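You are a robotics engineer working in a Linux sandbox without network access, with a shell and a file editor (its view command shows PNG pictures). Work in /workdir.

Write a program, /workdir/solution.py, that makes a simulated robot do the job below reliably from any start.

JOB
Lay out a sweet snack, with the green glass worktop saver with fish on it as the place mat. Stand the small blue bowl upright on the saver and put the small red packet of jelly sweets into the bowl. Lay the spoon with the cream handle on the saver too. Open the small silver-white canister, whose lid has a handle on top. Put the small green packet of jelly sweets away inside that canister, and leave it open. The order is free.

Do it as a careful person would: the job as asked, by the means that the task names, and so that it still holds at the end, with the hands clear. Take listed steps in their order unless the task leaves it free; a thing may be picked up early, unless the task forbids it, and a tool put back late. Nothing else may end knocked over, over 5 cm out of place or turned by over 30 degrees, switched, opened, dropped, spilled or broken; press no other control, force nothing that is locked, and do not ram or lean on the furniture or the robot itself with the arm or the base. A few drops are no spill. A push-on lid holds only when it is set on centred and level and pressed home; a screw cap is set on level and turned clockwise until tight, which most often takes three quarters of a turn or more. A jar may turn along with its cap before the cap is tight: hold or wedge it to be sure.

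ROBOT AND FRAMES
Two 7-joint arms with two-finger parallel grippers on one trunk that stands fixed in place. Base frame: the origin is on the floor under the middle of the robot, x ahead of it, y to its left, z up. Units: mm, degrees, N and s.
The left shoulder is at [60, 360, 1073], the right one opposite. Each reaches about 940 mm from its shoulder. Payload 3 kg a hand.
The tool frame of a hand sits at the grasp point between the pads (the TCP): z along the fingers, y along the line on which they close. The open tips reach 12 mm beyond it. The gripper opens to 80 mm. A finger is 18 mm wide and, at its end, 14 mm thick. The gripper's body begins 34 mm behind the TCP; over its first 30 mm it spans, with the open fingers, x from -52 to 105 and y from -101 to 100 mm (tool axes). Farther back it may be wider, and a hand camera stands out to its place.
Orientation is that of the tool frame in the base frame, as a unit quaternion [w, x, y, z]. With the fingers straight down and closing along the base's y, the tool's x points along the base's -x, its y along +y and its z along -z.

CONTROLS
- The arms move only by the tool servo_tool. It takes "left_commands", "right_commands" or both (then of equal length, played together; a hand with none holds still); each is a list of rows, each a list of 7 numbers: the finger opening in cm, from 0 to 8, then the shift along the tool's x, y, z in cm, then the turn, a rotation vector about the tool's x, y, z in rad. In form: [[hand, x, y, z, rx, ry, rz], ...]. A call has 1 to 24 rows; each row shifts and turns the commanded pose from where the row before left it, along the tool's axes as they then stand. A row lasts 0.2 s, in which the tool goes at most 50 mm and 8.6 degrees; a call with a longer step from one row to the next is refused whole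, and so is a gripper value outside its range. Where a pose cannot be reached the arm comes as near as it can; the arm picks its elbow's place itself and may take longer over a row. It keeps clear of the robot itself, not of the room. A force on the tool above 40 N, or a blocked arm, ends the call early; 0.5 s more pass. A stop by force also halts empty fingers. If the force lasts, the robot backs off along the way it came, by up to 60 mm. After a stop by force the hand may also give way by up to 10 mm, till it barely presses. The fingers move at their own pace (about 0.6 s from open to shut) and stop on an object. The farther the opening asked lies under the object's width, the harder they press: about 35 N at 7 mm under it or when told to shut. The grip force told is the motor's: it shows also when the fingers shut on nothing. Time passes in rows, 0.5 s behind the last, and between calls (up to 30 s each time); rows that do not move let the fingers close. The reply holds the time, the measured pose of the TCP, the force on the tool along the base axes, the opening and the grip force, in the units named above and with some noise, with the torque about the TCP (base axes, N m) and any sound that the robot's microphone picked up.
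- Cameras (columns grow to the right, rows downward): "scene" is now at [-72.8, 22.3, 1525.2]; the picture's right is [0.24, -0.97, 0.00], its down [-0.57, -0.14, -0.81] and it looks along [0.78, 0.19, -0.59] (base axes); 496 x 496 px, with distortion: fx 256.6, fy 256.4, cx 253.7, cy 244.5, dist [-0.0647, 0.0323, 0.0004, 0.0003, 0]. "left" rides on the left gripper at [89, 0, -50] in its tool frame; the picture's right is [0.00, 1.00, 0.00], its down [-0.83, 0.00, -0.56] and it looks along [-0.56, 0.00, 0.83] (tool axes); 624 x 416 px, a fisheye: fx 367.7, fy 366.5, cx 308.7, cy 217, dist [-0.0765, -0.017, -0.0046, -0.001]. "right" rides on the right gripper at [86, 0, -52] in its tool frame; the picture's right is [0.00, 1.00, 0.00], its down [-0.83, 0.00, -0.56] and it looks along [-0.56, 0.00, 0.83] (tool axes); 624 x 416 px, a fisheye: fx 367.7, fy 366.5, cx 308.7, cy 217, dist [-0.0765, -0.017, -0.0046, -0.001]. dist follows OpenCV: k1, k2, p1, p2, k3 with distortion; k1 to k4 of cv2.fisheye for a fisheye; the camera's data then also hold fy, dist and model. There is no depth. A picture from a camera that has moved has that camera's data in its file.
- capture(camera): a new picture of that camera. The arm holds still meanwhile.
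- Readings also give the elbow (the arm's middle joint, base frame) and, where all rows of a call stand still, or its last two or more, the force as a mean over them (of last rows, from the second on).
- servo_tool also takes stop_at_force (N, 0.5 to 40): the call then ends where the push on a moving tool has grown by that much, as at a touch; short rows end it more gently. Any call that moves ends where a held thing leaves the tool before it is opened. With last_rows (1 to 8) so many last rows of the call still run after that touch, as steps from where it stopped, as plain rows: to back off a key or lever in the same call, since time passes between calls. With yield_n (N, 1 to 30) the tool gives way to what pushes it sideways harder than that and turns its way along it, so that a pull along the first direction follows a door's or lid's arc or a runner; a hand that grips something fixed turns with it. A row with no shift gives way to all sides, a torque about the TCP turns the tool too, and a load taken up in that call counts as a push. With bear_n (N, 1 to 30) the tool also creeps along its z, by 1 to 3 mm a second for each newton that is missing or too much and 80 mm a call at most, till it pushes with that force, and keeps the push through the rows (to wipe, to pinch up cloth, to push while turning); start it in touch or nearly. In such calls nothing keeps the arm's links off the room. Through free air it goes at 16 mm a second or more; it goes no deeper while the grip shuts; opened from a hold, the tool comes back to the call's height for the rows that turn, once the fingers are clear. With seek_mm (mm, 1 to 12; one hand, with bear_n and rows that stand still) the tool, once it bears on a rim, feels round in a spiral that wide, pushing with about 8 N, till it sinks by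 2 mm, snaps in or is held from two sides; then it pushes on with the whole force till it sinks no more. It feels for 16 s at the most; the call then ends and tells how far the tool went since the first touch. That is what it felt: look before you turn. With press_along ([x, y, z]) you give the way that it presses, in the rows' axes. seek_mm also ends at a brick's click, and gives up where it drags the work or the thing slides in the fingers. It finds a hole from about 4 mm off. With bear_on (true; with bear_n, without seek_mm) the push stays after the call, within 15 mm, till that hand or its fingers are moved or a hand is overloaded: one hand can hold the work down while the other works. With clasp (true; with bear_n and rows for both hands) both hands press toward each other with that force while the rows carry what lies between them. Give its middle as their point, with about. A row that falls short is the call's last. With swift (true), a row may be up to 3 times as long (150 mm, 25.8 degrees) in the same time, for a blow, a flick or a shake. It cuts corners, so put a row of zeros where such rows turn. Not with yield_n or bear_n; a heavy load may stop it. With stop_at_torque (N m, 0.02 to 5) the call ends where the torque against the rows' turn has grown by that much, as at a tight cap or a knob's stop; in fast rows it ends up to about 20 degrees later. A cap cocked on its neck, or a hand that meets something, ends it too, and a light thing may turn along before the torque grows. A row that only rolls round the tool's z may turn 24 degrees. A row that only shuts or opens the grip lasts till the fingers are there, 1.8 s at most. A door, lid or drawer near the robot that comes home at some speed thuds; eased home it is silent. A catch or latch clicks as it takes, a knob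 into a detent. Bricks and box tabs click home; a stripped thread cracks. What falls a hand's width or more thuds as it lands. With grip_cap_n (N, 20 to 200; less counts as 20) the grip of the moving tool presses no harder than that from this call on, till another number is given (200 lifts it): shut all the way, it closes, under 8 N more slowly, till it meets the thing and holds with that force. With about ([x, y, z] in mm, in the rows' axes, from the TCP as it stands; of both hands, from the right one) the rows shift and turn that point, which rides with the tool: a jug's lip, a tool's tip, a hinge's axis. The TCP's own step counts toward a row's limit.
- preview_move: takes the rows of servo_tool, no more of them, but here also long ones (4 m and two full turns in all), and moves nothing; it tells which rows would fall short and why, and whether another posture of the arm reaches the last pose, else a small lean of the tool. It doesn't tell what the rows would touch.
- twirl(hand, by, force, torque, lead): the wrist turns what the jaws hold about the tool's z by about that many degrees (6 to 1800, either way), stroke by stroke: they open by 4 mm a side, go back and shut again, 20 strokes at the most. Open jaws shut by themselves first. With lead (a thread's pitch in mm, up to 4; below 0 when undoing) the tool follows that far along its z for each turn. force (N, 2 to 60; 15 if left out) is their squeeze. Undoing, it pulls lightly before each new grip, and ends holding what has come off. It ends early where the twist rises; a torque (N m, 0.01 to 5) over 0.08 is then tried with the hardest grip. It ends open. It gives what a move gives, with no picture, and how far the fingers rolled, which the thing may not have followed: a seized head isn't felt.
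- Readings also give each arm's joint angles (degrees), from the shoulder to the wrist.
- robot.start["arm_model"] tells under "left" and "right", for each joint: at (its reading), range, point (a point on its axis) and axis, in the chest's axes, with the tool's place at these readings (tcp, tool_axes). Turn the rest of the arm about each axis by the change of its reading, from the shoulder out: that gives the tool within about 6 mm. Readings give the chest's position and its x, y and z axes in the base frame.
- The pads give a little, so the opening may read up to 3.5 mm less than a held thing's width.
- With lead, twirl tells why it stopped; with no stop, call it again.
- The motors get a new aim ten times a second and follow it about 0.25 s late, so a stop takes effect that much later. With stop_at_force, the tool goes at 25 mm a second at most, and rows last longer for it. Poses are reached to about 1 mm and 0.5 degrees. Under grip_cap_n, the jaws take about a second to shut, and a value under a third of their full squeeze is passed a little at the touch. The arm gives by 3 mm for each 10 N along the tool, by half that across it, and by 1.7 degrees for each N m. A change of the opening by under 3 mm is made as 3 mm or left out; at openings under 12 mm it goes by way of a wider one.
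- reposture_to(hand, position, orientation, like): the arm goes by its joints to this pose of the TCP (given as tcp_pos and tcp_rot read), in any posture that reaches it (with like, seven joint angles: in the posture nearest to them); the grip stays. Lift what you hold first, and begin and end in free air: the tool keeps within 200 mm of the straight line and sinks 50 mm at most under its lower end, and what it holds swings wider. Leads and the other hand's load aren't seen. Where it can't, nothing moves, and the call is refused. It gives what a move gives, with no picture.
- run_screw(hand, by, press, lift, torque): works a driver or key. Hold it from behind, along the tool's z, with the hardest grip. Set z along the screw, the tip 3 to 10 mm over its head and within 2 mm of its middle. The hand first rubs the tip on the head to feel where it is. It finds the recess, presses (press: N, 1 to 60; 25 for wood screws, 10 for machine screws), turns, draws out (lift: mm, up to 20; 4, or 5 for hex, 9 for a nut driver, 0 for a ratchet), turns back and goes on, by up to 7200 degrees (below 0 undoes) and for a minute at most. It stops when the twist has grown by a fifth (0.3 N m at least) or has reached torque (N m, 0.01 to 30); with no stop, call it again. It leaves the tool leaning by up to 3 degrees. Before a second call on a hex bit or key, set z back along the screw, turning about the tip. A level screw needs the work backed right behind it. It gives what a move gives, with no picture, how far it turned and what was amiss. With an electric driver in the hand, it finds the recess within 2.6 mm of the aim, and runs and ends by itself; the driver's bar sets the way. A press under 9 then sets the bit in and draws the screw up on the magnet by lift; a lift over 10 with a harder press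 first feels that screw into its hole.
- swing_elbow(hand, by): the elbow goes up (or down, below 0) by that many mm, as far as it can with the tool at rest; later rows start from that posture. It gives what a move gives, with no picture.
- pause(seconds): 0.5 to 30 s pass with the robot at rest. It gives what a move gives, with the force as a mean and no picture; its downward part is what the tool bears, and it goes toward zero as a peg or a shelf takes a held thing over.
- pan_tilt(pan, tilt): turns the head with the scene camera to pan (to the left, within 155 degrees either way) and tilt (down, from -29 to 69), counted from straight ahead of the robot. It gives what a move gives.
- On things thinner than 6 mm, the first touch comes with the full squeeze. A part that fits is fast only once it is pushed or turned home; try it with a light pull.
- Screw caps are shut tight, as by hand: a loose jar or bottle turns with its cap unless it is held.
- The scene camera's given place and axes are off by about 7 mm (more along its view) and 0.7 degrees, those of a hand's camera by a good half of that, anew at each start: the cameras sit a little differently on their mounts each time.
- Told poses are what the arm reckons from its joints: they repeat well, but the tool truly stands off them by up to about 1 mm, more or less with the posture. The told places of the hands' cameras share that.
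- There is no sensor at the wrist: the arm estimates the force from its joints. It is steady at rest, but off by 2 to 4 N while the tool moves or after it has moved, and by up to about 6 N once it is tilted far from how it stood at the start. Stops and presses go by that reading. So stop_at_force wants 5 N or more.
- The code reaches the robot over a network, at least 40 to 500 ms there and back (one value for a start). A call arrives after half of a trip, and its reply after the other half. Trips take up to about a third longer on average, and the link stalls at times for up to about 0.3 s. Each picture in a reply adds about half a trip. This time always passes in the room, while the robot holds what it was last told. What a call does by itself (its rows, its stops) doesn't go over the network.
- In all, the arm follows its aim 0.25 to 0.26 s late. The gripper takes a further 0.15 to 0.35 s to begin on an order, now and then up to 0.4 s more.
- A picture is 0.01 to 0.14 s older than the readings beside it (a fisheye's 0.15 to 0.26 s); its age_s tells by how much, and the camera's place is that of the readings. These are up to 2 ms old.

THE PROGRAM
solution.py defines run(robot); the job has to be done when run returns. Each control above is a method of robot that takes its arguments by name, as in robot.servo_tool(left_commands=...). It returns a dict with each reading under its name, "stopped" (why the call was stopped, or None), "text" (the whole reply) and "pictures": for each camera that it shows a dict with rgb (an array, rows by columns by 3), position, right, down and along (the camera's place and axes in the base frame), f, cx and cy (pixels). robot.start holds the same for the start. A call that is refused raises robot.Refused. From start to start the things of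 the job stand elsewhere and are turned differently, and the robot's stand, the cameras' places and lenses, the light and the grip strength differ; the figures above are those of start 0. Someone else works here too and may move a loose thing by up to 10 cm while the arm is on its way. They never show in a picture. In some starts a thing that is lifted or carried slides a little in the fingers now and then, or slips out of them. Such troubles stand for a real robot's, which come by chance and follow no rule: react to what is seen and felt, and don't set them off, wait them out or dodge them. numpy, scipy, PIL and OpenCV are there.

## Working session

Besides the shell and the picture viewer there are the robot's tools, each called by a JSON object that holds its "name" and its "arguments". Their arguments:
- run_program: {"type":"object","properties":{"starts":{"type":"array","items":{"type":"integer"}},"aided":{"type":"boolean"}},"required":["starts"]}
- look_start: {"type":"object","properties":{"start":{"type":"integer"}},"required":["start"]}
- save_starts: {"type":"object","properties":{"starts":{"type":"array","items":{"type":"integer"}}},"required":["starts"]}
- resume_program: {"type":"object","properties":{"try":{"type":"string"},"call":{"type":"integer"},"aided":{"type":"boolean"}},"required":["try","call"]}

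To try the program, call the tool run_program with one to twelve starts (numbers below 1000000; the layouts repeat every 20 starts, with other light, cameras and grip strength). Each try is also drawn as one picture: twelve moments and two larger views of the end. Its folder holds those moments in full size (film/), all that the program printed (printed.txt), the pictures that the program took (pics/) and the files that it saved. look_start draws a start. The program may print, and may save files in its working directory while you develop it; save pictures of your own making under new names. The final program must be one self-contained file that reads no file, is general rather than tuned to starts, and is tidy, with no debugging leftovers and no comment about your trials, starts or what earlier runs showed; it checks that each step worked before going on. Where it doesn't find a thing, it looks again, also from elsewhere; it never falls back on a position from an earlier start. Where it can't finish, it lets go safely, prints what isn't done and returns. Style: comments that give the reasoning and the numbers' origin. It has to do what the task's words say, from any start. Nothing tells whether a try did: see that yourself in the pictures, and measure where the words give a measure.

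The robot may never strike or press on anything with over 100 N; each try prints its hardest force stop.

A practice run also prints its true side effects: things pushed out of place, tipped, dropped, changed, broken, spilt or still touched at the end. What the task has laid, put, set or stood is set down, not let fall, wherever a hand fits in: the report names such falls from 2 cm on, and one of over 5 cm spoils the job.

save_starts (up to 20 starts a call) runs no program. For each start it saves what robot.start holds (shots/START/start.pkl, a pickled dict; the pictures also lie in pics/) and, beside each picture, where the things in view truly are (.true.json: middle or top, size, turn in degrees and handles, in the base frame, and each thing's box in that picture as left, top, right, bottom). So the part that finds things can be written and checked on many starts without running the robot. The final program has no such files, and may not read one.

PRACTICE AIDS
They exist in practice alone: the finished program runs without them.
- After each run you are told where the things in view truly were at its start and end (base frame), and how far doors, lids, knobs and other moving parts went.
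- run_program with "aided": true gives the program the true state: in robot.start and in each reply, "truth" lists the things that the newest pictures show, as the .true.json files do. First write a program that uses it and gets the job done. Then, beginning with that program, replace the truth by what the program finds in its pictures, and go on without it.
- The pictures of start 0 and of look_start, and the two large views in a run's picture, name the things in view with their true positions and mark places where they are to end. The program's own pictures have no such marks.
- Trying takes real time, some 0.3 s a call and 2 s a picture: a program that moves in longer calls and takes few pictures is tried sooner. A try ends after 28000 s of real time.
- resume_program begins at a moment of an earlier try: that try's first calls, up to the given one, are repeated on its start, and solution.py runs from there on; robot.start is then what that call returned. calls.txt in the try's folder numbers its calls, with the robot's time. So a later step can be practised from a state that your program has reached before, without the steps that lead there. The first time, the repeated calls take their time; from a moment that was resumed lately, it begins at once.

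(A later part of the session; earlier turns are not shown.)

View /workdir/v/a.png

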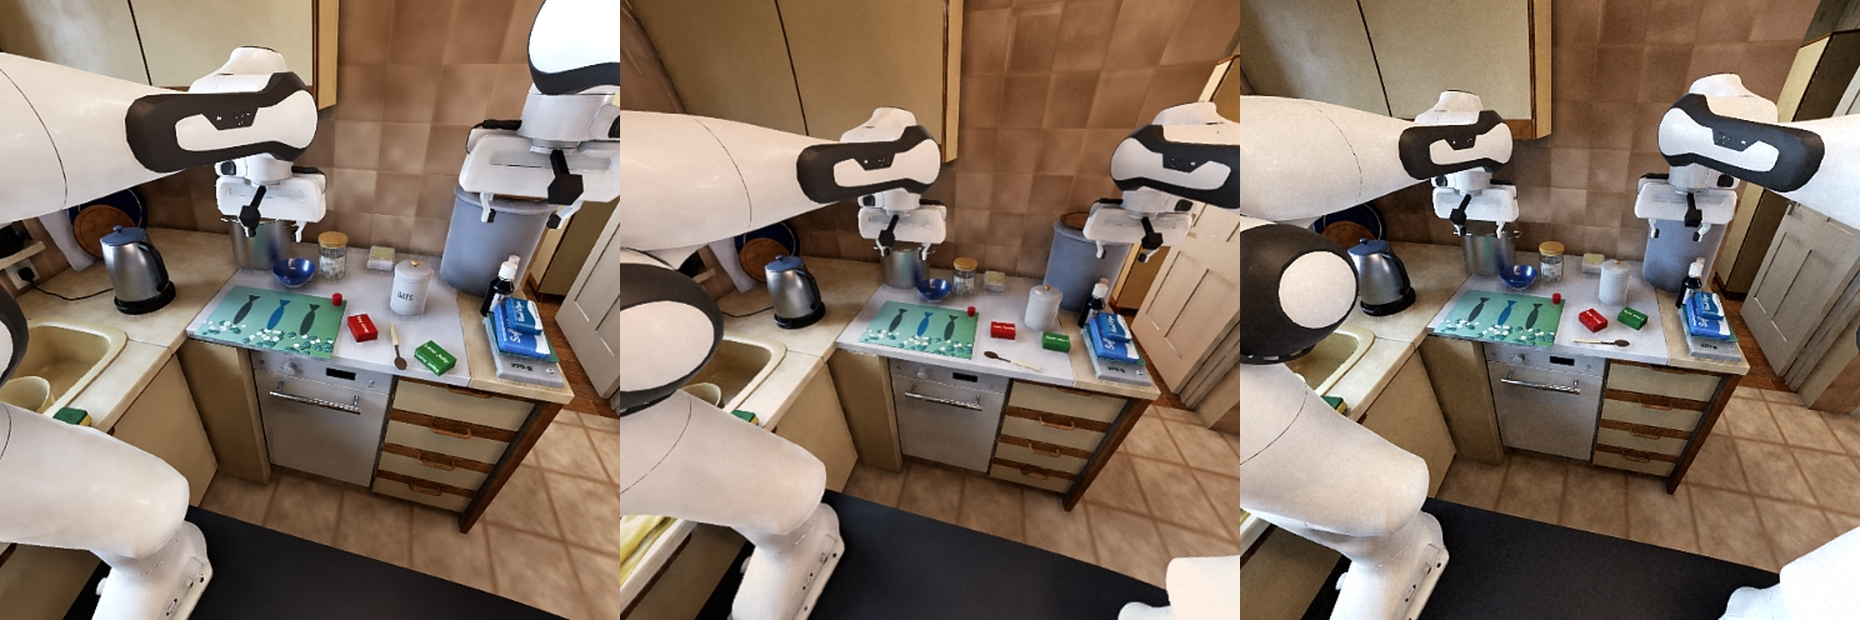

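```bash
cd /workdir; cat src/a_head.py; cat src/c_arm.py
```

```text
"""Lay out a snack on the worktop saver and put the spare packet away in the canister.

Things are found in the hand cameras by fitting their known shapes to their colours.  A small
planner picks the hand, the grasp and the way from a model of the arm's reach and of the hand's
outline.  Every step is judged from a new picture and done again if it did not work.
Units are mm, degrees and N, in the base frame.
"""
import heapq
from collections import ChainMap, namedtuple
from functools import lru_cache, partial
from itertools import islice, product

import cv2
import numpy as np
from scipy.ndimage import map_coordinates
from scipy.optimize import minimize
from scipy.spatial.transform import Rotation

# ---------------------------------------------------------------- the things, as measured

TOP = 910.0                          # height of the worktop
SAVER = (270.0, 400.0, 6.0)
PACKET = (85.0, 60.0, 30.0)
SPOON = (181.0, 32.0, 9.0)           # x runs toward the scoop
HANDLE = (88.0, 13.0, 9.0)           # the spoon's cream half
BOWL = (150.0, 150.0, 56.0)
BOWL_WALL = ((0, 3), (36, 4), (57, 20), (72, 53))       # radius and height of its middle line
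BOWL_FLARE = 21.0                    # lean of that wall at the rim
BOWL_SEAT = 20.0                     # a packet lodges so high up the wall
CANISTER = (106.0, 106.0, 135.0)
CANISTER_WALL = ((0, 1), (52, 1), (52, 134))
RIM = TOP + CANISTER[2]
LID = (112.0, 112.0, 44.0)           # with its knob
LID_SKIRT = 14.0                     # so far it reaches down over the canister
LID_DOME = 26.0                      # height without the knob
KNOB = (22.0, 22.0, 12.0)
BOTTLE_TOP = (32.0, 32.0, 30.0)
JAR = (100.0, 100.0, 150.0)          # the glass jar with the wooden lid


class Setback(Exception):
    """A step went otherwise than planned."""


class Impasse(Setback):
    """A step cannot be done until other things have been moved."""


# ---------------------------------------------------------------- geometry

def turn(axis, degrees):
    """Rotation matrix about x (0), y (1) or z (2); for an array of angles, one for each."""
    angle = np.radians(np.asarray(degrees, float))
    i, j = (axis + 1) % 3, (axis + 2) % 3
    m = np.zeros(angle.shape + (3, 3))
    m[..., axis, axis] = 1
    m[..., i, i] = m[..., j, j] = np.cos(angle)
    m[..., j, i] = np.sin(angle)
    m[..., i, j] = -np.sin(angle)
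    return m


def heading(vector):
    return np.degrees(np.arctan2(vector[..., 1], vector[..., 0]))


def toward(degrees):
    return turn(2, degrees)[..., 0]


def wrap(degrees):
    return (degrees + 180) % 360 - 180


def length(vectors):
    return np.linalg.norm(vectors, axis=-1)


def unit(vectors):
    return vectors / (length(vectors)[..., None] + 1e-9)


def apart(one, other):
    """Distance between the middles of two solids, seen from above."""
    return length(one.centre[:2] - other.centre[:2])


def without(things, name):
    return {key: solid for key, solid in things.items() if key != name}


def ramp(values, zero, one):
    return np.clip((values - zero) / (one - zero), 0, 1)


def grid(*ranges):
    """Every combination of the values, as one flat array for each range."""
    return [a.ravel().astype(float) for a in np.meshgrid(*ranges, indexing="ij")]


UP = np.array([0.0, 0.0, 1.0])
DOWN = np.diag([1.0, -1.0, -1.0])        # tool axes with the fingers down and the camera ahead


def tool_axes(pose):
    """A pose is (x, y, z, yaw, tilt, roll).  Yaw is where the hand's camera side faces, tilt
    swings the fingers toward that side, and roll swings them along the line they close on."""
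    return turn(2, pose[..., 3]) @ turn(1, -pose[..., 4]) @ turn(0, pose[..., 5]) @ DOWN


def carried(points, poses):
    """Points of the tool frame in the base frame, at each pose."""
    return poses[..., None, :3] + points @ np.swapaxes(tool_axes(poses), -1, -2)


def shifted(pose, up=0.0, back=0.0):
    """The pose raised, and drawn back along the fingers."""
    out = np.array(pose, float)
    out[..., :3] -= back * tool_axes(out)[..., 2]
    out[..., 2] += up
    return out


class Solid:
    """A box, or a cylinder about its own z.  A vessel has the section of its wall as well."""
    CUBE = np.array(list(product((-1.0, 1.0), repeat=3)))
    DRUM = np.array([(np.cos(a), np.sin(a), z) for z in (-1, 1) for a in np.arange(24) * np.pi / 12])

    def __init__(self, centre, size, axes=np.eye(3), rounded=False, wall=None):
        self.centre = np.array(centre, float)
        self.size = np.array(size, float)
        self.axes = axes
        self.rounded = rounded
        self.wall = wall

    @classmethod
    def standing(cls, x, y, foot, size, yaw=0.0, **kind):
        return cls((x, y, foot + size[2] / 2), size, turn(2, yaw), **kind)

    @classmethod
    def between(cls, low, high):
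        return cls(np.add(low, high) / 2, np.abs(np.subtract(high, low)))

    @property
    def yaw(self):
        return heading(self.axes[:, 0])

    @property
    def foot(self):
        return self.corners()[:, 2].min()

    @property
    def top(self):
        return self.corners()[:, 2].max()

    def moved(self, centre, axes):
        return Solid(centre, self.size, axes, self.rounded, self.wall)

    def out_of(self, pose):
        """This solid, given in the tool frame, with the tool at that pose."""
        axes = tool_axes(pose)
        return self.moved(pose[:3] + axes @ self.centre, axes @ self.axes)

    def into(self, pose):
        axes = tool_axes(pose).T
        return self.moved(axes @ (self.centre - pose[:3]), axes @ self.axes)

    def footed(self, up):
        """The same box with its axes renamed, so that z is the one nearest to `up`."""
        order = np.roll([0, 1, 2], 2 - np.abs(up @ self.axes).argmax())
        axes = self.axes[:, order]
        return Solid(self.centre, self.size[order], axes if up @ axes[:, 2] > 0 else axes @ DOWN, self.rounded, self.wall)

    def corners(self):
        return self.centre + ((self.DRUM if self.rounded else self.CUBE) * self.size / 2) @ self.axes.T

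    def skin(self):
        """Points on the surface: 6 mm apart along the edges, which hit first, and 18 on the faces."""
        points = []
        for spacing, sides in ((6, 2), (18, 1)):
            ticks = np.column_stack(grid(*(np.linspace(-1, 1, int(s // spacing) + 2) for s in self.size)))
            points.append(ticks[(np.abs(ticks) == 1).sum(1) >= sides])
        points = np.vstack(points)
        if self.rounded:
            points[:, :2] = unit(points[:, :2]) * np.abs(points[:, :2]).max(1, keepdims=True)
        return self.centre + (points * self.size / 2) @ self.axes.T

    def distance(self, points):
        """Signed distance of points from the surface."""
        x, y, z = np.moveaxis((points - self.centre) @ self.axes, -1, 0)
        a, b, c = self.size / 2
        if self.wall is not None:
            section = np.hypot(x, y) + 1j * (z + c)
            joints = [complex(*point) for point in self.wall]
            nearest = [p + (q - p) * np.clip(((section - p) / (q - p)).real, 0, 1) for p, q in zip(joints, joints[1:])]
            return np.abs(section - np.array(nearest)).min(0) - (a - self.wall[-1][0])
        gaps = (np.hypot(x, y) - a, abs(z) - c) if self.rounded else (abs(x) - a, abs(y) - b, abs(z) - c)
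        return np.sqrt(sum(np.maximum(g, 0) ** 2 for g in gaps)) + np.minimum(np.maximum.reduce(gaps), 0)

    def inset(self, points):
        """How far points lie inside the outline, seen from above; below 0 for those outside."""
        return -Solid(self.centre, (*self.size[:2], 1e4), self.axes, self.rounded).distance(points)


def finger_parts(opening):
    """Pad, bend and root of both fingers in the tool frame: they thicken outward to 26 mm."""
    spans = ((0, 15, 12, -6), (7, 22, -6, -14), (13, 26, -14, -34))
    return [Solid.between((-9, side * (opening / 2 + inner), front), (9, side * (opening / 2 + outer), back))
            for side in (-1, 1) for inner, outer, front, back in spans]


# The rest of the hand in the tool frame: shell, the small box on its back, camera with its stalk.
SHELL = Solid.between((-21, -101, -34), (21, 101, -114))
HAND_PARTS = (SHELL, Solid.between((-54, -22, -44), (-21, 22, -88)), Solid.between((21, -20, -39), (109, 20, -90)))


@lru_cache(maxsize=None)
def hand_skin(opening):
    return np.vstack([part.skin() for part in (*finger_parts(opening), *HAND_PARTS)])


def fixtures(x, y):
    """The white worktop and what stands round it, measured from its near right corner."""
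    return {
        "worktop": Solid.between((x, y, 0), (x + 620, y + 800, TOP)),
        "counter": Solid.between((x, y - 260, 0), (x + 620, y + 1400, TOP)),
        "scale": Solid.between((x + 18, y - 220, TOP), (x + 260, y - 57, TOP + 42)),
        "large wipes": Solid.between((x + 80, y - 195, TOP), (x + 275, y - 76, TOP + 72)),
        "small wipes": Solid.between((x + 120, y - 180, TOP), (x + 265, y - 90, TOP + 103)),
        "bottles": Solid.between((x + 260, y - 160, TOP), (x + 385, y - 56, TOP + 180)),
        "crock": Solid.standing(x + 512, y - 83, TOP, (310, 310, 350), rounded=True),
        "kettle": Solid.standing(x + 117, y + 1014, TOP, (240, 240, 260), rounded=True),
        "cupboard": Solid.between((x + 280, y + 300, TOP + 440), (x + 620, y + 1400, TOP + 1200)),
    }


# ---------------------------------------------------------------- moving

def line(start, end, mm=14.0, degrees=2.6):
    """Poses from one to the other.  Three of the usual steps stay within a row's 50 mm and 8.6 degrees."""
    steps = max(length(end[:3] - start[:3]) / mm, length(end[3:] - start[3:]) / degrees)
    return np.linspace(start, end, int(steps) + 2)


def eased(leg, pace):
    """One pose for each row along a leg, at up to `pace` of its steps, starting and ending slowly."""
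    rows, speeds = 0, np.zeros(0)
    while speeds.sum() * pace < len(leg) - 1:
        rows += 1
        speeds = np.minimum(np.arange(1, rows + 1), np.arange(rows, 0, -1)).clip(max=3) / 3
    if rows > 24:
        return eased(leg[:len(leg) // 2 + 1], pace) + eased(leg[len(leg) // 2:], pace)
    at = speeds.cumsum() / speeds.sum() * (len(leg) - 1)
    return [np.column_stack([np.interp(at, np.arange(len(leg)), column) for column in leg.T])]


class Arm:
    """One arm: what it can reach, what it holds, and the calls that move it."""
    UPPER, FORE = 326.6, 392.8        # shoulder to elbow and elbow to wrist, from the arm model
    NECK, OFFSET = 207.0, 88.0        # the wrist lies so far behind the TCP, and so far off its axis
    LIMB = 58.0                       # radius of the balls that stand for wrist and forearm

    def __init__(self, robot, side):
        start = robot.start
        self.robot, self.side = robot, side
        self.sign = 1 if side == "left" else -1
        self.shoulder = np.add(start["chest position"], start["arm_model"][side]["point"][0])
        self.read(start)
        self.asked = self.width       # the opening it is told to have
        self.holding = self.load = None       # name of what it holds, and that solid in the tool frame
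        self.camera_shift = mounting_error(start["pictures"][side], self.pose, self.width)

    def read(self, reply):
        w, x, y, z = reply[f"{self.side}_tcp_rot"]
        axes = Rotation.from_quat([x, y, z, w]).as_matrix()
        yaw, pitch, roll = Rotation.from_matrix(axes @ DOWN).as_euler("ZYX", degrees=True)
        self.pose = self.unwound(np.array([*reply[f"{self.side}_tcp_pos"], yaw, -pitch, roll]))
        self.width = reply[f"{self.side}_width"]
        self.joints = reply[f"{self.side}_joint angles"]

    def wrist(self, poses):
        """Place of the wrist and the direction in which it stands off the tool's axis."""
        along = tool_axes(poses)[..., 2]
        neck = poses[..., :3] - self.NECK * along
        home = self.shoulder - neck
        off = unit(home - along * (home * along).sum(-1, keepdims=True))
        return neck + self.OFFSET * off, off

    def twist(self, poses):
        """Angle of the last joint, counted from where the camera faces outward: -29 to 299."""
        off = np.einsum("...i,...ij->...j", self.wrist(poses)[1], tool_axes(poses))
        return (self.sign * (180 + heading(off)) + 45) % 360 - 45

    def unwound(self, poses):
        """The same poses with their yaw counted as the last joint turns, for it cannot go round."""
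        out = np.array(poses, float)
        about = heading(out[..., :3] - self.shoulder) + self.sign * self.twist(out)
        out[..., 3] = about + wrap(out[..., 3] - about)
        return out

    def strain(self, poses):
        """0 for easy poses and 1 shortly before the elbow or a wrist joint is at its end."""
        span = self.wrist(poses)[0] - self.shoulder
        stretch = length(span)        # 719 with the elbow straight
        slant = np.clip((self.FORE ** 2 + stretch ** 2 - self.UPPER ** 2) / (2 * self.FORE * stretch), -1, 1)
        aim = (unit(span) * tool_axes(poses)[..., 2]).sum(-1)
        bend = np.degrees(np.arccos(aim) - np.arccos(slant)) - 12.1       # sixth joint: -33 at the least
        twist = self.twist(poses)
        return np.maximum.reduce([(stretch - 660) / 52, (400 - stretch) / 65, (5 - bend) / 25,
                                  (10 - twist) / 27, (twist - 260) / 27, 0 * twist])

    def drawn_in(self, poses):
        """Poses that are too far for the arm, drawn level toward the shoulder."""
        out = np.array(poses, float)
        for _ in range(3):
            span = self.wrist(out)[0] - self.shoulder
            out[..., :2] -= unit(span[..., :2]) * np.maximum(length(span) - 713, 0)[..., None]
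        return out

    def limbs(self, poses):
        """Middles of balls round wrist and forearm, which is taken to hang as low as it can."""
        along = tool_axes(poses)[..., 2]
        wrist, off = self.wrist(poses)
        across, home = np.cross(along, off), unit(self.shoulder - wrist)
        return np.stack([poses[..., :3] - back * along for back in (155, 205, 240)]
                        + [wrist + up * home + side * across for up in (0, 80, 160, 240) for side in (-50, 0, 50)], -2)

    def skin(self):
        return np.vstack([hand_skin(round(self.width))] + ([self.load.skin()] if self.holding else []))

    def send(self, poses, **options):
        """One row for each pose.  Tells whether the call was stopped."""
        chain = np.vstack([self.pose, poses])
        axes = tool_axes(chain)
        shifts = np.einsum("ni,nij->nj", np.diff(chain[:, :3], axis=0), axes[:-1]) / 10
        turns = Rotation.from_matrix(np.swapaxes(axes[:-1], 1, 2) @ axes[1:]).as_rotvec()
        rows = np.column_stack([np.full(len(shifts), self.asked / 10), shifts, turns])
        reply = self.robot.servo_tool(**{f"{self.side}_commands": rows.tolist()}, **options)
        self.read(reply)
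        if self.holding and self.width < 3:       # the thinnest thing it holds is the bowl's 6 mm wall
            lost, self.holding = self.holding, None
            raise Setback(f"the {lost} slipped out of the {self.side} hand")
        return bool(reply["stopped"])

    def miss(self, poses):
        """How far the tool is from poses; a degree counts as 2 mm, its effect at the shell's ends."""
        return length(poses[..., :3] - self.pose[:3]) + 2 * length(wrap(poses[..., 3:] - self.pose[3:]))

    def follow(self, legs):
        """Move through free air, slower with a load, in as few calls as there can be."""
        calls = []
        for part in (part for leg in legs for part in eased(leg, 2 if self.holding else 3)):
            if calls and len(calls[-1]) + len(part) <= 24:
                part = np.vstack([calls.pop(), part])
            calls.append(part)
        for poses in calls:
            if self.send(poses) or self.miss(poses[-1]) > 12:
                raise Setback(f"the {self.side} arm did not get where it was sent")

    def feel(self, goal, step=5.0, force=6.0):
        """Creep to a pose, by `step` mm a row.  Tells whether it touched something before."""
        while True:
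            poses = line(self.pose, goal, step)[1:]
            if self.send(poses[:24], stop_at_force=force):
                return True
            if len(poses) <= 24:
                return False
            if self.miss(poses[23]) > 12:
                raise Setback(f"the {self.side} arm did not get where it was sent")

    def raise_elbow(self):
        """A slanted pose can leave the upper arm rolled far outward, and the reach is then not as modelled."""
        if abs(self.joints[2]) > 50:
            self.read(self.robot.swing_elbow(hand=self.side, by=300))

    def grip(self, opening):
        if opening != self.asked:
            self.asked = opening
            self.send(self.pose)
```

```bash
cd /workdir; cat src/d_plan.py
```

```text
# ---------------------------------------------------------------- planning

Grasps = namedtuple("Grasps", "poses costs width opening")
Places = namedtuple("Places", "hovers poses costs vessel")
Move = namedtuple("Move", "cost arm hover pose")

HOVER = 90.0          # so far behind a grasp, the hand's camera has the thing in its middle
RETREAT = 70.0        # draws the fingers clear of anything they have let go
GROUND = ("worktop", "counter", "saver")


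def gaps(obstacles, arm, poses, skin):
    """Clearance of each obstacle from the arm and the points on its tool, at each pose."""
    points, limbs = carried(skin, poses), arm.limbs(poses)
    out = []
    for solid in obstacles.values():
        gap = solid.distance(limbs).min(-1) - arm.LIMB
        near = solid.distance(poses[..., :3]) < length(skin).max() + 40
        if near.any():
            gap[near] = np.minimum(gap[near], solid.distance(points[near]).min(-1))
        out.append(gap)
    return np.stack(out, -1)


def ranked(obstacles, arm, hovers, poses, costs, close, stages):
    """The moves that are in reach and clear, best first.

    Each stage is (from, to, points on the tool).  The ground and the thing named by `close` may
    come within 1.5 mm.  The rest is known less well: it must stay 6 mm off and should stay 25.
    """
    near = np.array([name in GROUND or name == close for name in obstacles])
    ends = [shifted(poses, up=25)] + [end for stage in stages for end in stage[:2]]
    strain = np.max([arm.strain(end) for end in ends], 0)
    hovers, poses = arm.unwound(hovers), arm.unwound(poses)
    # Less turning is better, and a move that the hand is already poised for is worth keeping.
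    costs = costs + 25 * strain ** 2 + 0.04 * length(hovers[:, 3:] - arm.pose[3:]) + 15 * np.tanh(arm.miss(hovers) / 60)
    lowest = carried(np.vstack([part.corners() for part in HAND_PARTS]), poses)[..., 2].min(1)
    order = [i for i in np.argsort(costs) if strain[i] < 1 and lowest[i] > TOP + 1.5]
    waiting = []
    while order:
        batch, order = order[:12], order[12:]
        gap = np.min([gaps(obstacles, arm, np.linspace(start[batch], end[batch], 4), skin).min(0)
                      for start, end, skin in stages], 0)
        for i, tight, wide in zip(batch, gap[:, near].min(1), gap[:, ~near].min(1)):
            if tight > 1.5 and wide > 6:
                heapq.heappush(waiting, (costs[i] + 1.5 * max(25 - wide, 0) + 3 * max(5 - tight, 0), i))
        while waiting and (not order or waiting[0][0] <= costs[order[0]]):
            cost, i = heapq.heappop(waiting)
            yield Move(cost, arm, hovers[i], poses[i])


def pickings(things, name, arm, grasps):
    hovers = shifted(grasps.poses, back=HOVER)
    # The outlines of lid and spoon are wider than knob and handle, and would seem in their own way.
    obstacles = without(things, name) if name in ("lid", "spoon") else things
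    stages = [(hovers, grasps.poses, hand_skin(grasps.opening))]
    return ranked(obstacles, arm, hovers, grasps.poses, grasps.costs, name, stages)


def release_opening(width, places):
    """In a vessel the fingers have room to open by just 4 mm a side."""
    return min(round(width) + (8 if places.vessel else 26), 80)


def placings(others, arm, load, width, places):
    hand = hand_skin(release_opening(width, places))
    stages = [(places.hovers, shifted(places.poses, up=4), np.vstack([hand, load.skin()])),
              (places.poses, shifted(places.poses, back=RETREAT), hand)]
    return ranked(others, arm, places.hovers, places.poses, places.costs, places.vessel, stages)


def as_held(thing, pose):
    """The thing in the tool frame, once the closing jaws have turned it square and centred it."""
    load = thing.moved(thing.centre, turn(2, wrap(4 * (pose[3] - thing.yaw)) / 4) @ thing.axes).into(pose)
    if thing.wall is None:
        load.centre[1] = 0
    return load


def transfer(things, name, arms, grasps_of, places_for, among=8):
    """The best of the first few grasps after which the thing can also be put down, or None."""
    grasps, others = grasps_of(things[name]), without(things, name)
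    picks = heapq.merge(*(pickings(things, name, arm, grasps) for arm in arms), key=lambda move: move.cost)

    def whole_cost(pick):
        load = as_held(things[name], pick.pose)
        put = next(placings(others, pick.arm, load, grasps.width, places_for(others, load)), None)
        return put and pick.cost + put.cost

    priced = ((whole_cost(pick), pick) for pick in islice(picks, 150))
    feasible = islice((pair for pair in priced if pair[0] is not None), among)
    return min(feasible, key=lambda pair: pair[0], default=(None, None))[1]


def route(things, arm, goal):
    """Legs of the lowest clear way to a pose: up, across and down.  Low, so that a slip is harmless."""
    goal = arm.unwound(goal)
    obstacles, skin = without(things, arm.holding), arm.skin()
    margin = np.array([12 if name in GROUND else 18 for name in obstacles])
    for height in np.arange(min(arm.pose[2], goal[2]), 1330, 12):
        ends = [shifted(end, up=max(height - end[2], 0)) for end in (arm.pose, goal)]
        rise, cross, sink = (arm.drawn_in(line(a, b)) for a, b in zip([arm.pose, *ends], [*ends, goal]))
        if obstacles:
            if (gaps(obstacles, arm, cross, skin) < margin).any():
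                continue
            upright = [gaps(obstacles, arm, leg, skin) for leg in (rise, sink[::-1])]
            if any((gap < np.minimum(gap[0] - 1.5, 4)).any() for gap in upright):
                continue
        if arm.strain(cross).max() < 1.4:
            return [leg for leg in (rise, cross, sink) if length(leg[-1] - leg[0]) > 0.1]
    raise Setback(f"there is no clear way for the {arm.side} arm")


# Grasps.  Their costs are in mm of clearance that one would give up for a handier grasp.

def pinches(points, yaw, tilt, floor):
    """Poses at these points, raised where a fingertip's edge would come within 2 mm of the floor."""
    lean = np.radians(tilt)
    height = np.maximum(points[:, 2], floor + 2 + 12 * np.cos(lean) + 9 * np.abs(np.sin(lean)))
    return np.column_stack([points[:, :2], height, yaw, tilt, 0 * yaw])


def spoon_grasps(spoon):
    """By the handle, best near the middle of the spoon, where it balances."""
    out, flip, skew, tilt = grid((22, 36, 50, 64), (0, 180), (0, -12, 12), (0, 12, 24, 36, 48, -12))
    points = spoon.centre - out[:, None] * spoon.axes[:, 0]
    poses = pinches(points, spoon.yaw + flip + skew, tilt, spoon.foot)
    return Grasps(poses, 0.5 * out + abs(skew) + 0.4 * abs(tilt) + 6 * (tilt < 0), HANDLE[1], 30)


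def bowl_grasps(bowl):
    """By the near rim, 9 mm down, with the pads as slanted as the wall so that it stays level."""
    side, flip = grid(np.arange(-70, 71, 7), (-1, 1))
    points = bowl.centre - 69 * toward(side) + (0, 0, BOWL[2] / 2 - 9)
    poses = np.column_stack([points, side + 90 * flip, 0 * side, -BOWL_FLARE * flip])
    return Grasps(poses, 0.15 * abs(side), 6.5, 36)


def lid_grasps(lid):
    yaw, tilt = grid(np.arange(0, 360, 10), (0, 10, 20, 28, 35, 42))
    points = lid.centre - 3 * np.sin(np.radians(tilt))[:, None] * toward(yaw)     # the pads' middle is 3 mm ahead
    return Grasps(pinches(points, yaw, tilt, lid.foot + LID_DOME), 0.4 * tilt, 20.0, 50)


def packet_grasps(packet, width, tilts, slides, depth):
    """Across the given width, `depth` under the top and slid toward the hand's back.

    Skewed grasps get past a neighbour, and the closing jaws turn the packet square.
    """
    ahead = packet.yaw + (90 if packet.size[0] == width else 0)
    slide, flip, skew, tilt = grid(slides, (0, 180), (0, -8, 8, -16, 16, -22, 22), tilts)
    points = packet.centre - slide[:, None] * toward(ahead + flip) + (0, 0, packet.size[2] / 2 - depth)
    poses = pinches(points, ahead + flip + skew, tilt, packet.foot)
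    costs = 0.4 * abs(slide - slides[0]) + 1.5 * abs(skew) + 0.5 * abs(tilt - tilts[0]) + 6 * (tilt < 0)
    return Grasps(poses, costs, width, min(round(width) + 30, 80))


def broad(packet):
    """The greatest width that fits the jaws, as the packet lies."""
    return PACKET[1] if PACKET[1] in packet.size[:2] else PACKET[2]


def level_grasps(packet):
    return packet_grasps(packet, broad(packet), (0, 12, 24, 36, 48, -12), (0, 10, -10, 20, -20, 30, -30), 9)


def tipping_grasps(packet):
    """Tilted by about 45 degrees, so that the hand is tilted no more than that after a quarter turn."""
    return packet_grasps(packet, broad(packet), (45, 40, 50), (20, 26, 14), 12)


def top_grasps(packet):
    """An upright packet by its thin side and just under its top, to reach deep into the canister."""
    return packet_grasps(packet, PACKET[2], (0, 8, 16, 22, 28, 34, 40), (0, 8), 3)


def presses(thing):
    """Poses with the lowest edge of the shut fingertips on the back of a packet or a handle."""
    leans = np.array([(0, 0), (10, 0), (-10, 0), (20, 0), (0, 10), (0, -10), (0, 18), (0, -18)])
    spots = (-25, -40, -55) if thing.size[0] == SPOON[0] else (0, -15, 15)
    spot, yaw, lean = grid(spots, np.arange(0, 360, 15), range(len(leans)))
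    poses = np.column_stack([np.zeros((len(yaw), 3)), yaw, leans[lean.astype(int)]])
    tips = carried(np.column_stack(grid((-9, 9), (-15, 15), [12])), poses)
    lowest = tips[..., 2:] < tips[..., 2:].min(1, keepdims=True) + 0.1
    poses[:, :3] = thing.centre + spot[:, None] * thing.axes[:, 0] - (tips * lowest).sum(1) / lowest.sum(1)
    poses[:, 2] += thing.size[2] / 2 + 2
    return poses, 0.4 * abs(spot - spots[0]) + length(poses[:, 4:])


def sliding(things, name, arms, grasps_of):
    """How to slide a hemmed-in thing to where it can be grasped: the move and the shift, or None."""
    thing, skin = things[name], things[name].skin()
    around = [solid for key, solid in things.items() if key != name and solid.top > thing.foot + 1]
    way, reach = grid(np.arange(0, 360, 20), (35, 60, 90, 120))
    shifts = reach[:, None] * toward(way)
    paths = skin + np.linspace(0 * shifts, shifts, 7)[:, :, None]
    clear = things["worktop"].inset(paths[-1]).min(1) > 15
    for solid in around:
        gap = solid.distance(paths).min(-1)
        clear &= (gap > np.minimum(gap[0] - 0.5, 12)).all(0)
    room = np.min([solid.distance(thing.centre + shifts + (0, 0, 30)) for solid in around], 0)
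    order = np.argsort(0.4 * reach - np.minimum(room, 125))
    poses, costs = presses(thing)
    hovers, shut = shifted(poses, back=HOVER), hand_skin(0)
    for shift in shifts[order[clear[order]]][:12]:
        after = {**things, name: thing.moved(thing.centre + shift, thing.axes)}
        if any(next(pickings(after, name, arm, grasps_of(after[name])), None) for arm in arms):
            stages = [(hovers, poses, shut), (poses, poses + (*shift, 0, 0, 0), shut)]
            moves = [next(ranked(things, arm, hovers, poses, costs, name, stages), None) for arm in arms]
            if any(moves):
                return min(filter(None, moves), key=lambda move: move.cost), shift
    return None


# Places for a load, which is given in the tool frame.

def poses_over(load, spots, yaw, lean=0.0):
    """Poses that hold the load level, but for `lean`, with its foot on each spot."""
    x, y, z = load.axes[:, 2]
    poses = np.zeros((len(spots), 6))
    poses[:, 3], poses[:, 4], poses[:, 5] = yaw, np.degrees(np.arcsin(x)) + lean, np.degrees(np.arctan2(-y, -z))
    corners = carried(load.corners(), poses)
    poses[:, :3] = spots - np.column_stack([corners[..., :2].mean(1), corners[..., 2].min(1)])
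    return poses


def on_saver(things, load, home):
    """Well inside the saver's edge and near `home` (in the saver's axes); long things square with it."""
    saver = things["saver"]
    x, y, yaw = grid(np.arange(-60, 61, 20), np.arange(-120, 161, 20), np.arange(0, 360, 15))
    spots = saver.centre + np.column_stack([x, y, 0 * x + SAVER[2] / 2]) @ saver.axes.T
    poses = poses_over(load, spots, saver.yaw + yaw)
    costs = 0.25 * np.hypot(x - home[0], y - home[1])
    if not load.rounded:
        askew = np.abs(wrap(heading(tool_axes(poses) @ load.axes[:, 0]) - saver.yaw))
        costs += 0.3 * np.minimum(askew, 180 - askew) + 0.06 * askew
    inside = saver.inset(carried(load.corners(), poses)).min(1) > 22
    return Places(shifted(poses[inside], up=25), poses[inside], costs[inside], None)


def in_bowl(things, load):
    bowl = things["bowl"]
    yaw, = grid(np.arange(0, 360, 10))
    spots = np.tile([*bowl.centre[:2], bowl.foot + BOWL_SEAT + 3], (len(yaw), 1))
    poses = poses_over(load, spots, yaw)
    return Places(shifted(poses, up=BOWL[2] - BOWL_SEAT + 20), poses, 0 * yaw, "bowl")


def in_canister(things, load):
    """As deep as the hand's shell lets it go, for that is wider than the mouth.

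    Where the canister is far off, the packet goes in leaning: the more tilt, the more reach.
    """
    canister = things["canister"]
    yaw, ahead, lean, spare = grid(np.arange(0, 360, 10), (0, -5, 5, 10), (0, 7, 14), (0, 4, 9))
    spots = canister.centre + ahead[:, None] * toward(yaw)
    spots[:, 2] = RIM + 20
    hovers, poses = poses_over(load, spots, yaw, lean), poses_over(load, spots, yaw)
    poses[:, 2] -= carried(SHELL.corners(), poses)[..., 2].min(1) - (RIM + 3 + spare)
    return Places(hovers, poses, 0.3 * abs(ahead) + 0.5 * lean + 2 * spare, "canister")


def aside(things, load):
    """On the worktop, clear of its edges and its things, and toward its front middle.

    A packet is only set down for a while, so it may go on the saver as well.
    """
    near, right, _ = things["worktop"].corners().min(0)
    x, y, yaw = grid(near + np.arange(50, 380, 22), right + np.arange(50, 560, 22), np.arange(0, 360, 20))
    spots = np.column_stack([x, y, 0 * x + TOP])
    raised = (things["saver"].inset(spots) > 0) & (not load.rounded)
    spots[:, 2] += SAVER[2] * raised
    poses = poses_over(load, spots, yaw)
    outline = carried(load.corners(), poses)
    on_saver, off_saver = things["saver"].inset(outline).min(1) > 0, things["saver"].inset(outline).max(1) < -10
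    free = np.where(raised, on_saver, off_saver) & (things["worktop"].inset(outline).min(1) > 18)
    room = np.min([-solid.inset(spots) for name, solid in things.items() if name not in GROUND and solid.foot < RIM], 0)
    free &= room > load.size[:2].min() / 2 + 12
    costs = 0.08 * np.hypot(x - near - 130, y - right - 230) + 0.3 * np.maximum(120 - room, 0) + 10 * raised
    return Places(shifted(poses[free], up=25), poses[free], costs[free], None)


def tipped_aside(things, load):
    """The same, on that end of the load which points away from the hand."""
    return aside(things, load.footed(turn(1, 90) @ load.axes[:, 2]))
```

```bash
cd /workdir; cat src/e_job.py
```

```text
# ---------------------------------------------------------------- the job

Goal = namedtuple("Goal", "words needs met step")

# Tilted by 42 degrees and 370 mm up, above all that stands there, a hand's camera sees the
# worktop from its front edge to its back row.  These are places for it, by x and y.
LOOKOUTS = ((630, -90), (660, 280), (700, 60), (580, -230), (690, 430), (570, 140), (700, -140))
PARKED = (520, 470)


def lookout(arm, x, y):
    """The camera side faces outward, a little toward the middle of the last joint's range."""
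    return np.array([x, y, TOP + 370, heading(np.array([x, y]) - arm.shoulder[:2]) / 2 + 12 * arm.sign, 42, 0])


class Job:
    def __init__(self, robot):
        self.robot = robot
        self.arms = [Arm(robot, "left"), Arm(robot, "right")]
        self.active = self.arms[1]
        self.things = {}
        self.ranges = {}              # from how far each thing's place was measured
        self.fresh = set()            # things seen since there was last a reason to doubt their place
        self.lost = set()             # things that are not where they were last seen
        self.steps = 0
        self.goals = (
            Goal("lay the spoon on the saver", ("saver", "spoon"), partial(self.lies_on_saver, "spoon"), self.lay_spoon),
            Goal("stand the bowl on the saver", ("saver", "bowl"), partial(self.lies_on_saver, "bowl"), self.stand_bowl),
            Goal("put the red packet into the bowl", ("bowl", "red packet"),
                 partial(self.is_in, "red packet", "bowl"), self.serve_red),
            Goal("put the green packet into the canister", ("canister", "green packet"),
                 partial(self.is_in, "green packet", "canister"), self.store_green),
            Goal("open the canister", ("canister",), partial(is_open, self.things), self.open_canister))

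    # Looking

    def look(self, arm):
        """Bring the things up to date from a new picture.  Gives those that it shows."""
        picture = self.robot.capture(camera=arm.side)["pictures"][arm.side]
        view = View(picture, arm.pose, arm.width, arm.camera_shift)
        if arm.holding:
            arm.load = in_hand(view, arm)
            view.hide(arm.load.out_of(arm.pose))
        found = sightings(view, self.things, arm.holding, self.lost)
        for name, solid in found.items():
            distance = length(solid.centre - view.eye)
            # A view from farther off is less exact, by about 2 % of its range, so it only tells of moves.
            if distance < 1.2 * self.ranges.get(name, np.inf) or apart(solid, self.things[name]) > 6 + distance / 50:
                self.things[name], self.ranges[name] = solid, distance
        if "canister" in found and "lid" not in found and not is_open(self.things):
            del self.things["lid"]    # the mouth shows, so the lid is elsewhere
            self.ranges.pop("lid", None)
        self.fresh.update(found)
        self.lost -= self.fresh
        return found

    def look_from(self, x, y):
        """With the hand that is at work, unless the place is well over on the other's side."""
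        arm = self.active if self.active.sign * y > -130 else self.other(self.active)
        self.travel(arm, arm.drawn_in(lookout(arm, x, y)))
        arm.raise_elbow()
        self.look(arm)

    def locate(self, name):
        """Make sure of where a thing is: look over its last place, then from every lookout."""
        if name in self.things and name not in self.fresh:
            x, y, _ = self.things[name].centre
            self.look_from(np.clip(x - 50, 600, 700), y)
        for x, y in LOOKOUTS:
            if name not in self.fresh:
                self.lost.add(name)
                self.look_from(x, y)
        if name not in self.fresh:
            raise Setback(f"the {name} is nowhere to be seen")

    # Moving things

    def other(self, arm):
        return self.arms[arm is self.arms[0]]

    def park(self, arm):
        pose = lookout(arm, PARKED[0], arm.sign * PARKED[1])
        if arm.miss(pose) > 30:
            arm.follow(route(self.things, arm, pose))
            arm.raise_elbow()

    def travel(self, arm, goal):
        self.park(self.other(arm))
        self.active = arm
        arm.follow(route(self.things, arm, goal))

    def take(self, name, grasps_of, places_for):
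        """Grasp a thing so that it can go to one of the places.  Gives the arm, or None if none can."""
        plan = transfer(self.things, name, self.arms, grasps_of, places_for)
        if plan is None:
            return None
        size, grasps = self.things[name].size, grasps_of(self.things[name])
        for _ in range(4):            # it may have been moved while the hand was on its way
            arm = plan.arm
            self.travel(arm, plan.hover)
            arm.grip(grasps.opening)
            self.fresh.discard(name)
            self.look(arm)
            self.locate(name)
            plan = (self.things[name].size == size).all() and transfer(self.things, name, self.arms, grasps_of, places_for)
            if not plan:
                raise Setback(f"the {name} lies otherwise than it seemed")
            if plan.arm is arm and arm.miss(plan.hover) < 50:
                break
        else:
            raise Setback(f"the {name} keeps changing its place")

        del self.ranges[name]
        self.fresh.discard(name)
        arm.follow([line(arm.pose, shifted(plan.pose, back=HOVER / 2))])
        if arm.feel(plan.pose):
            arm.feel(plan.pose, step=2.0, force=8.0)       # a stop by noise does not come twice
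        if arm.miss(plan.pose) < 7:
            arm.grip(0)
            if abs(arm.width - grasps.width) < 3.5:
                arm.holding, arm.load = name, as_held(self.things[name], arm.pose)
                return arm
        arm.grip(grasps.opening)
        arm.follow([line(arm.pose, plan.hover)])
        raise Setback(f"the {arm.side} hand did not get hold of the {name}")

    def choose_place(self, arm, places_for, suits):
        """The best place for the load; one that `suits` the next step goes before the others."""
        others = without(self.things, arm.holding)
        places = places_for(others, arm.load)
        tried = []
        for plan in islice(placings(others, arm, arm.load, arm.width, places), 600):
            if len(tried) < 30 and all(length(plan.pose - other.pose) > 35 for other in tried):
                if suits({**others, arm.holding: arm.load.out_of(plan.pose).footed(UP)}):
                    return plan, places
                tried.append(plan)
        if not tried:
            raise Setback(f"there is no room for the {arm.holding}")
        return tried[0], places

    def put(self, arm, places_for, suits=bool):
        name = arm.holding
        plan, places = self.choose_place(arm, places_for, suits)
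        for _ in range(4):            # the place may have changed on the way, and so may the hold
            self.travel(arm, plan.hover)
            seen = self.look(arm)
            for rise in (60, 130):
                if places.vessel and places.vessel not in seen:
                    self.travel(arm, arm.drawn_in(shifted(plan.hover, up=rise)))
                    seen = self.look(arm)
            if places.vessel and places.vessel not in seen:
                self.fresh.discard(places.vessel)
                raise Setback(f"the {places.vessel} is no longer there")
            plan, places = self.choose_place(arm, places_for, suits)
            if arm.miss(plan.hover) < 40 or length(arm.pose[:2] - plan.hover[:2]) < 15:
                break
        else:
            raise Setback(f"the place for the {name} keeps changing")

        arm.follow([line(arm.pose, plan.hover)])
        if places.vessel == "canister":       # the packet cannot be lowered till it touches
            goal, step, slack = plan.pose, 5.0, 8
        else:
            goal, step, slack = shifted(plan.pose, up=-14), 2.5, 20
        if arm.feel(goal, step, 5.0) and arm.pose[2] > plan.pose[2] + 5:
            arm.feel(goal, 2.0, 8.0)
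        if arm.pose[2] > plan.pose[2] + slack:
            arm.follow([line(arm.pose, plan.hover)])
            raise Setback(f"the {name} met something on its way down")
        self.let_go(arm, release_opening(arm.width, places))

    def let_go(self, arm, opening):
        self.things[arm.holding], arm.holding = arm.load.out_of(arm.pose).footed(UP), None
        arm.grip(opening)
        clear = shifted(arm.pose, back=RETREAT)
        arm.feel(shifted(arm.pose, back=25), force=10.0)
        arm.follow([line(arm.pose, clear)])

    def move(self, name, grasps_of, places_for, suits=bool):
        arm = self.take(name, grasps_of, places_for)
        if arm:
            self.put(arm, places_for, suits)
        return bool(arm)

    def bring(self, name, grasps_of, places_for, suits=bool):
        """Move a thing to its place or, where no hand can do that at once, to where one can."""
        handier = self.allows(name, grasps_of, places_for)
        any_grasps = level_grasps if name in PACKETS else grasps_of
        if self.move(name, grasps_of, places_for, suits):
            return
        if not self.move(name, any_grasps, aside, handier):
            self.slide_out(name, any_grasps)
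        elif not handier(self.things):
            raise Impasse(f"there is no handy place for the {name}")

    def allows(self, name, grasps_of, places_for, gone=None):
        """A test of whether an arrangement of things allows that move, once `gone` is out of the way."""
        return lambda things: transfer(without(things, gone), name, self.arms, grasps_of, places_for, 1) is not None

    def slide_out(self, name, grasps_of):
        """Draw a low thing away from its neighbours with the shut fingertips on its back."""
        plan = self.things[name].size[2] < 35 and sliding(self.things, name, self.arms, grasps_of)
        if not plan:
            raise Impasse(f"no hand can get at the {name}")
        arm = plan[0].arm
        self.travel(arm, plan[0].hover)
        arm.grip(0)
        self.fresh.discard(name)
        self.look(arm)
        plan = name in self.fresh and sliding(self.things, name, [arm], grasps_of)
        if not plan or arm.miss(plan[0].hover) > 50:
            raise Setback(f"the {name} lies otherwise than it seemed")
        move, shift = plan
        del self.ranges[name]
        self.fresh.discard(name)
        arm.follow([line(arm.pose, shifted(move.pose, back=25))])
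        if arm.feel(shifted(move.pose, up=-8), 2.5, 5.0) and arm.miss(move.pose) < 8:
            down = -tool_axes(arm.pose)[2]
            arm.send(line(arm.pose, arm.pose + (*shift, 0, 0, 0), 6.0), bear_n=8, press_along=down.tolist())
        arm.follow([line(arm.pose, shifted(arm.pose, back=40))])

    def free_hands(self):
        """After a setback, set down what is still held: on a free spot, or else on what is below."""
        for arm in self.arms:
            try:
                if arm.holding:
                    self.put(arm, aside)
            except Setback:
                if arm.holding:
                    arm.feel(shifted(arm.pose, up=TOP - arm.pose[2]))
                    self.let_go(arm, 80)

    # The goals and the steps toward them

    def lies_on_saver(self, name):
        return self.things["saver"].inset(self.things[name].corners()).min() > 2

    def is_in(self, name, vessel):
        return apart(self.things[name], self.things[vessel]) < 35 and self.things[name].centre[2] < self.things[vessel].top

    def lay_spoon(self):
        """First of all, since beside the bowl there would be little room for the hand."""
        self.bring("spoon", spoon_grasps, partial(on_saver, home=(0, 100)))

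    def stand_bowl(self):
        self.bring("bowl", bowl_grasps, partial(on_saver, home=(-20, -60)))

    def serve_red(self):
        if self.things["red packet"].size[2] == PACKET[0]:        # on its end it would stick out
            self.bring("red packet", tipping_grasps, tipped_aside)
        else:
            self.bring("red packet", level_grasps, in_bowl)

    def store_green(self):
        """Lying flat, the packet is as wide as the mouth, so it is first stood on its end."""
        if self.things["green packet"].size[2] < PACKET[0]:
            self.bring("green packet", tipping_grasps, tipped_aside, self.allows("green packet", top_grasps, in_canister, "lid"))
        elif not is_open(self.things):
            self.open_canister(self.allows("green packet", top_grasps, in_canister))
        else:
            self.bring("green packet", top_grasps, in_canister)

    def open_canister(self, suits=bool):
        try:
            self.bring("lid", lid_grasps, aside, suits)
        finally:
            self.fresh.discard("canister")

    def work_at(self, goal):
        """Step toward a goal until a picture shows it met, or until it has failed too often."""
        for _ in range(10):
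            try:
                for name in ("worktop", *goal.needs):
                    self.locate(name)
                if goal.met():
                    return True
                self.steps += 1
                goal.step()
            except Setback as setback:
                print(f"Setback: {setback}.")
                self.free_hands()
                if isinstance(setback, Impasse):
                    break
        return False

    def do(self):
        """Gives the goals that are not met."""
        for x, y in LOOKOUTS[:2]:
            self.look_from(x, y)
        for _ in range(4):            # done only when a fresh look at everything finds nothing to do
            self.steps = 0
            unmet = [goal for goal in self.goals if not self.work_at(goal)]
            if not self.steps:
                break
            self.fresh &= {"worktop"}
        for arm in self.arms:
            self.park(arm)
        return unmet


def run(robot):
    unmet = Job(robot).do()
    for goal in unmet:
        print(f"Not done: {goal.words}.")
    if not unmet:
        print("The snack is laid out and the green packet is in the open canister.")
```

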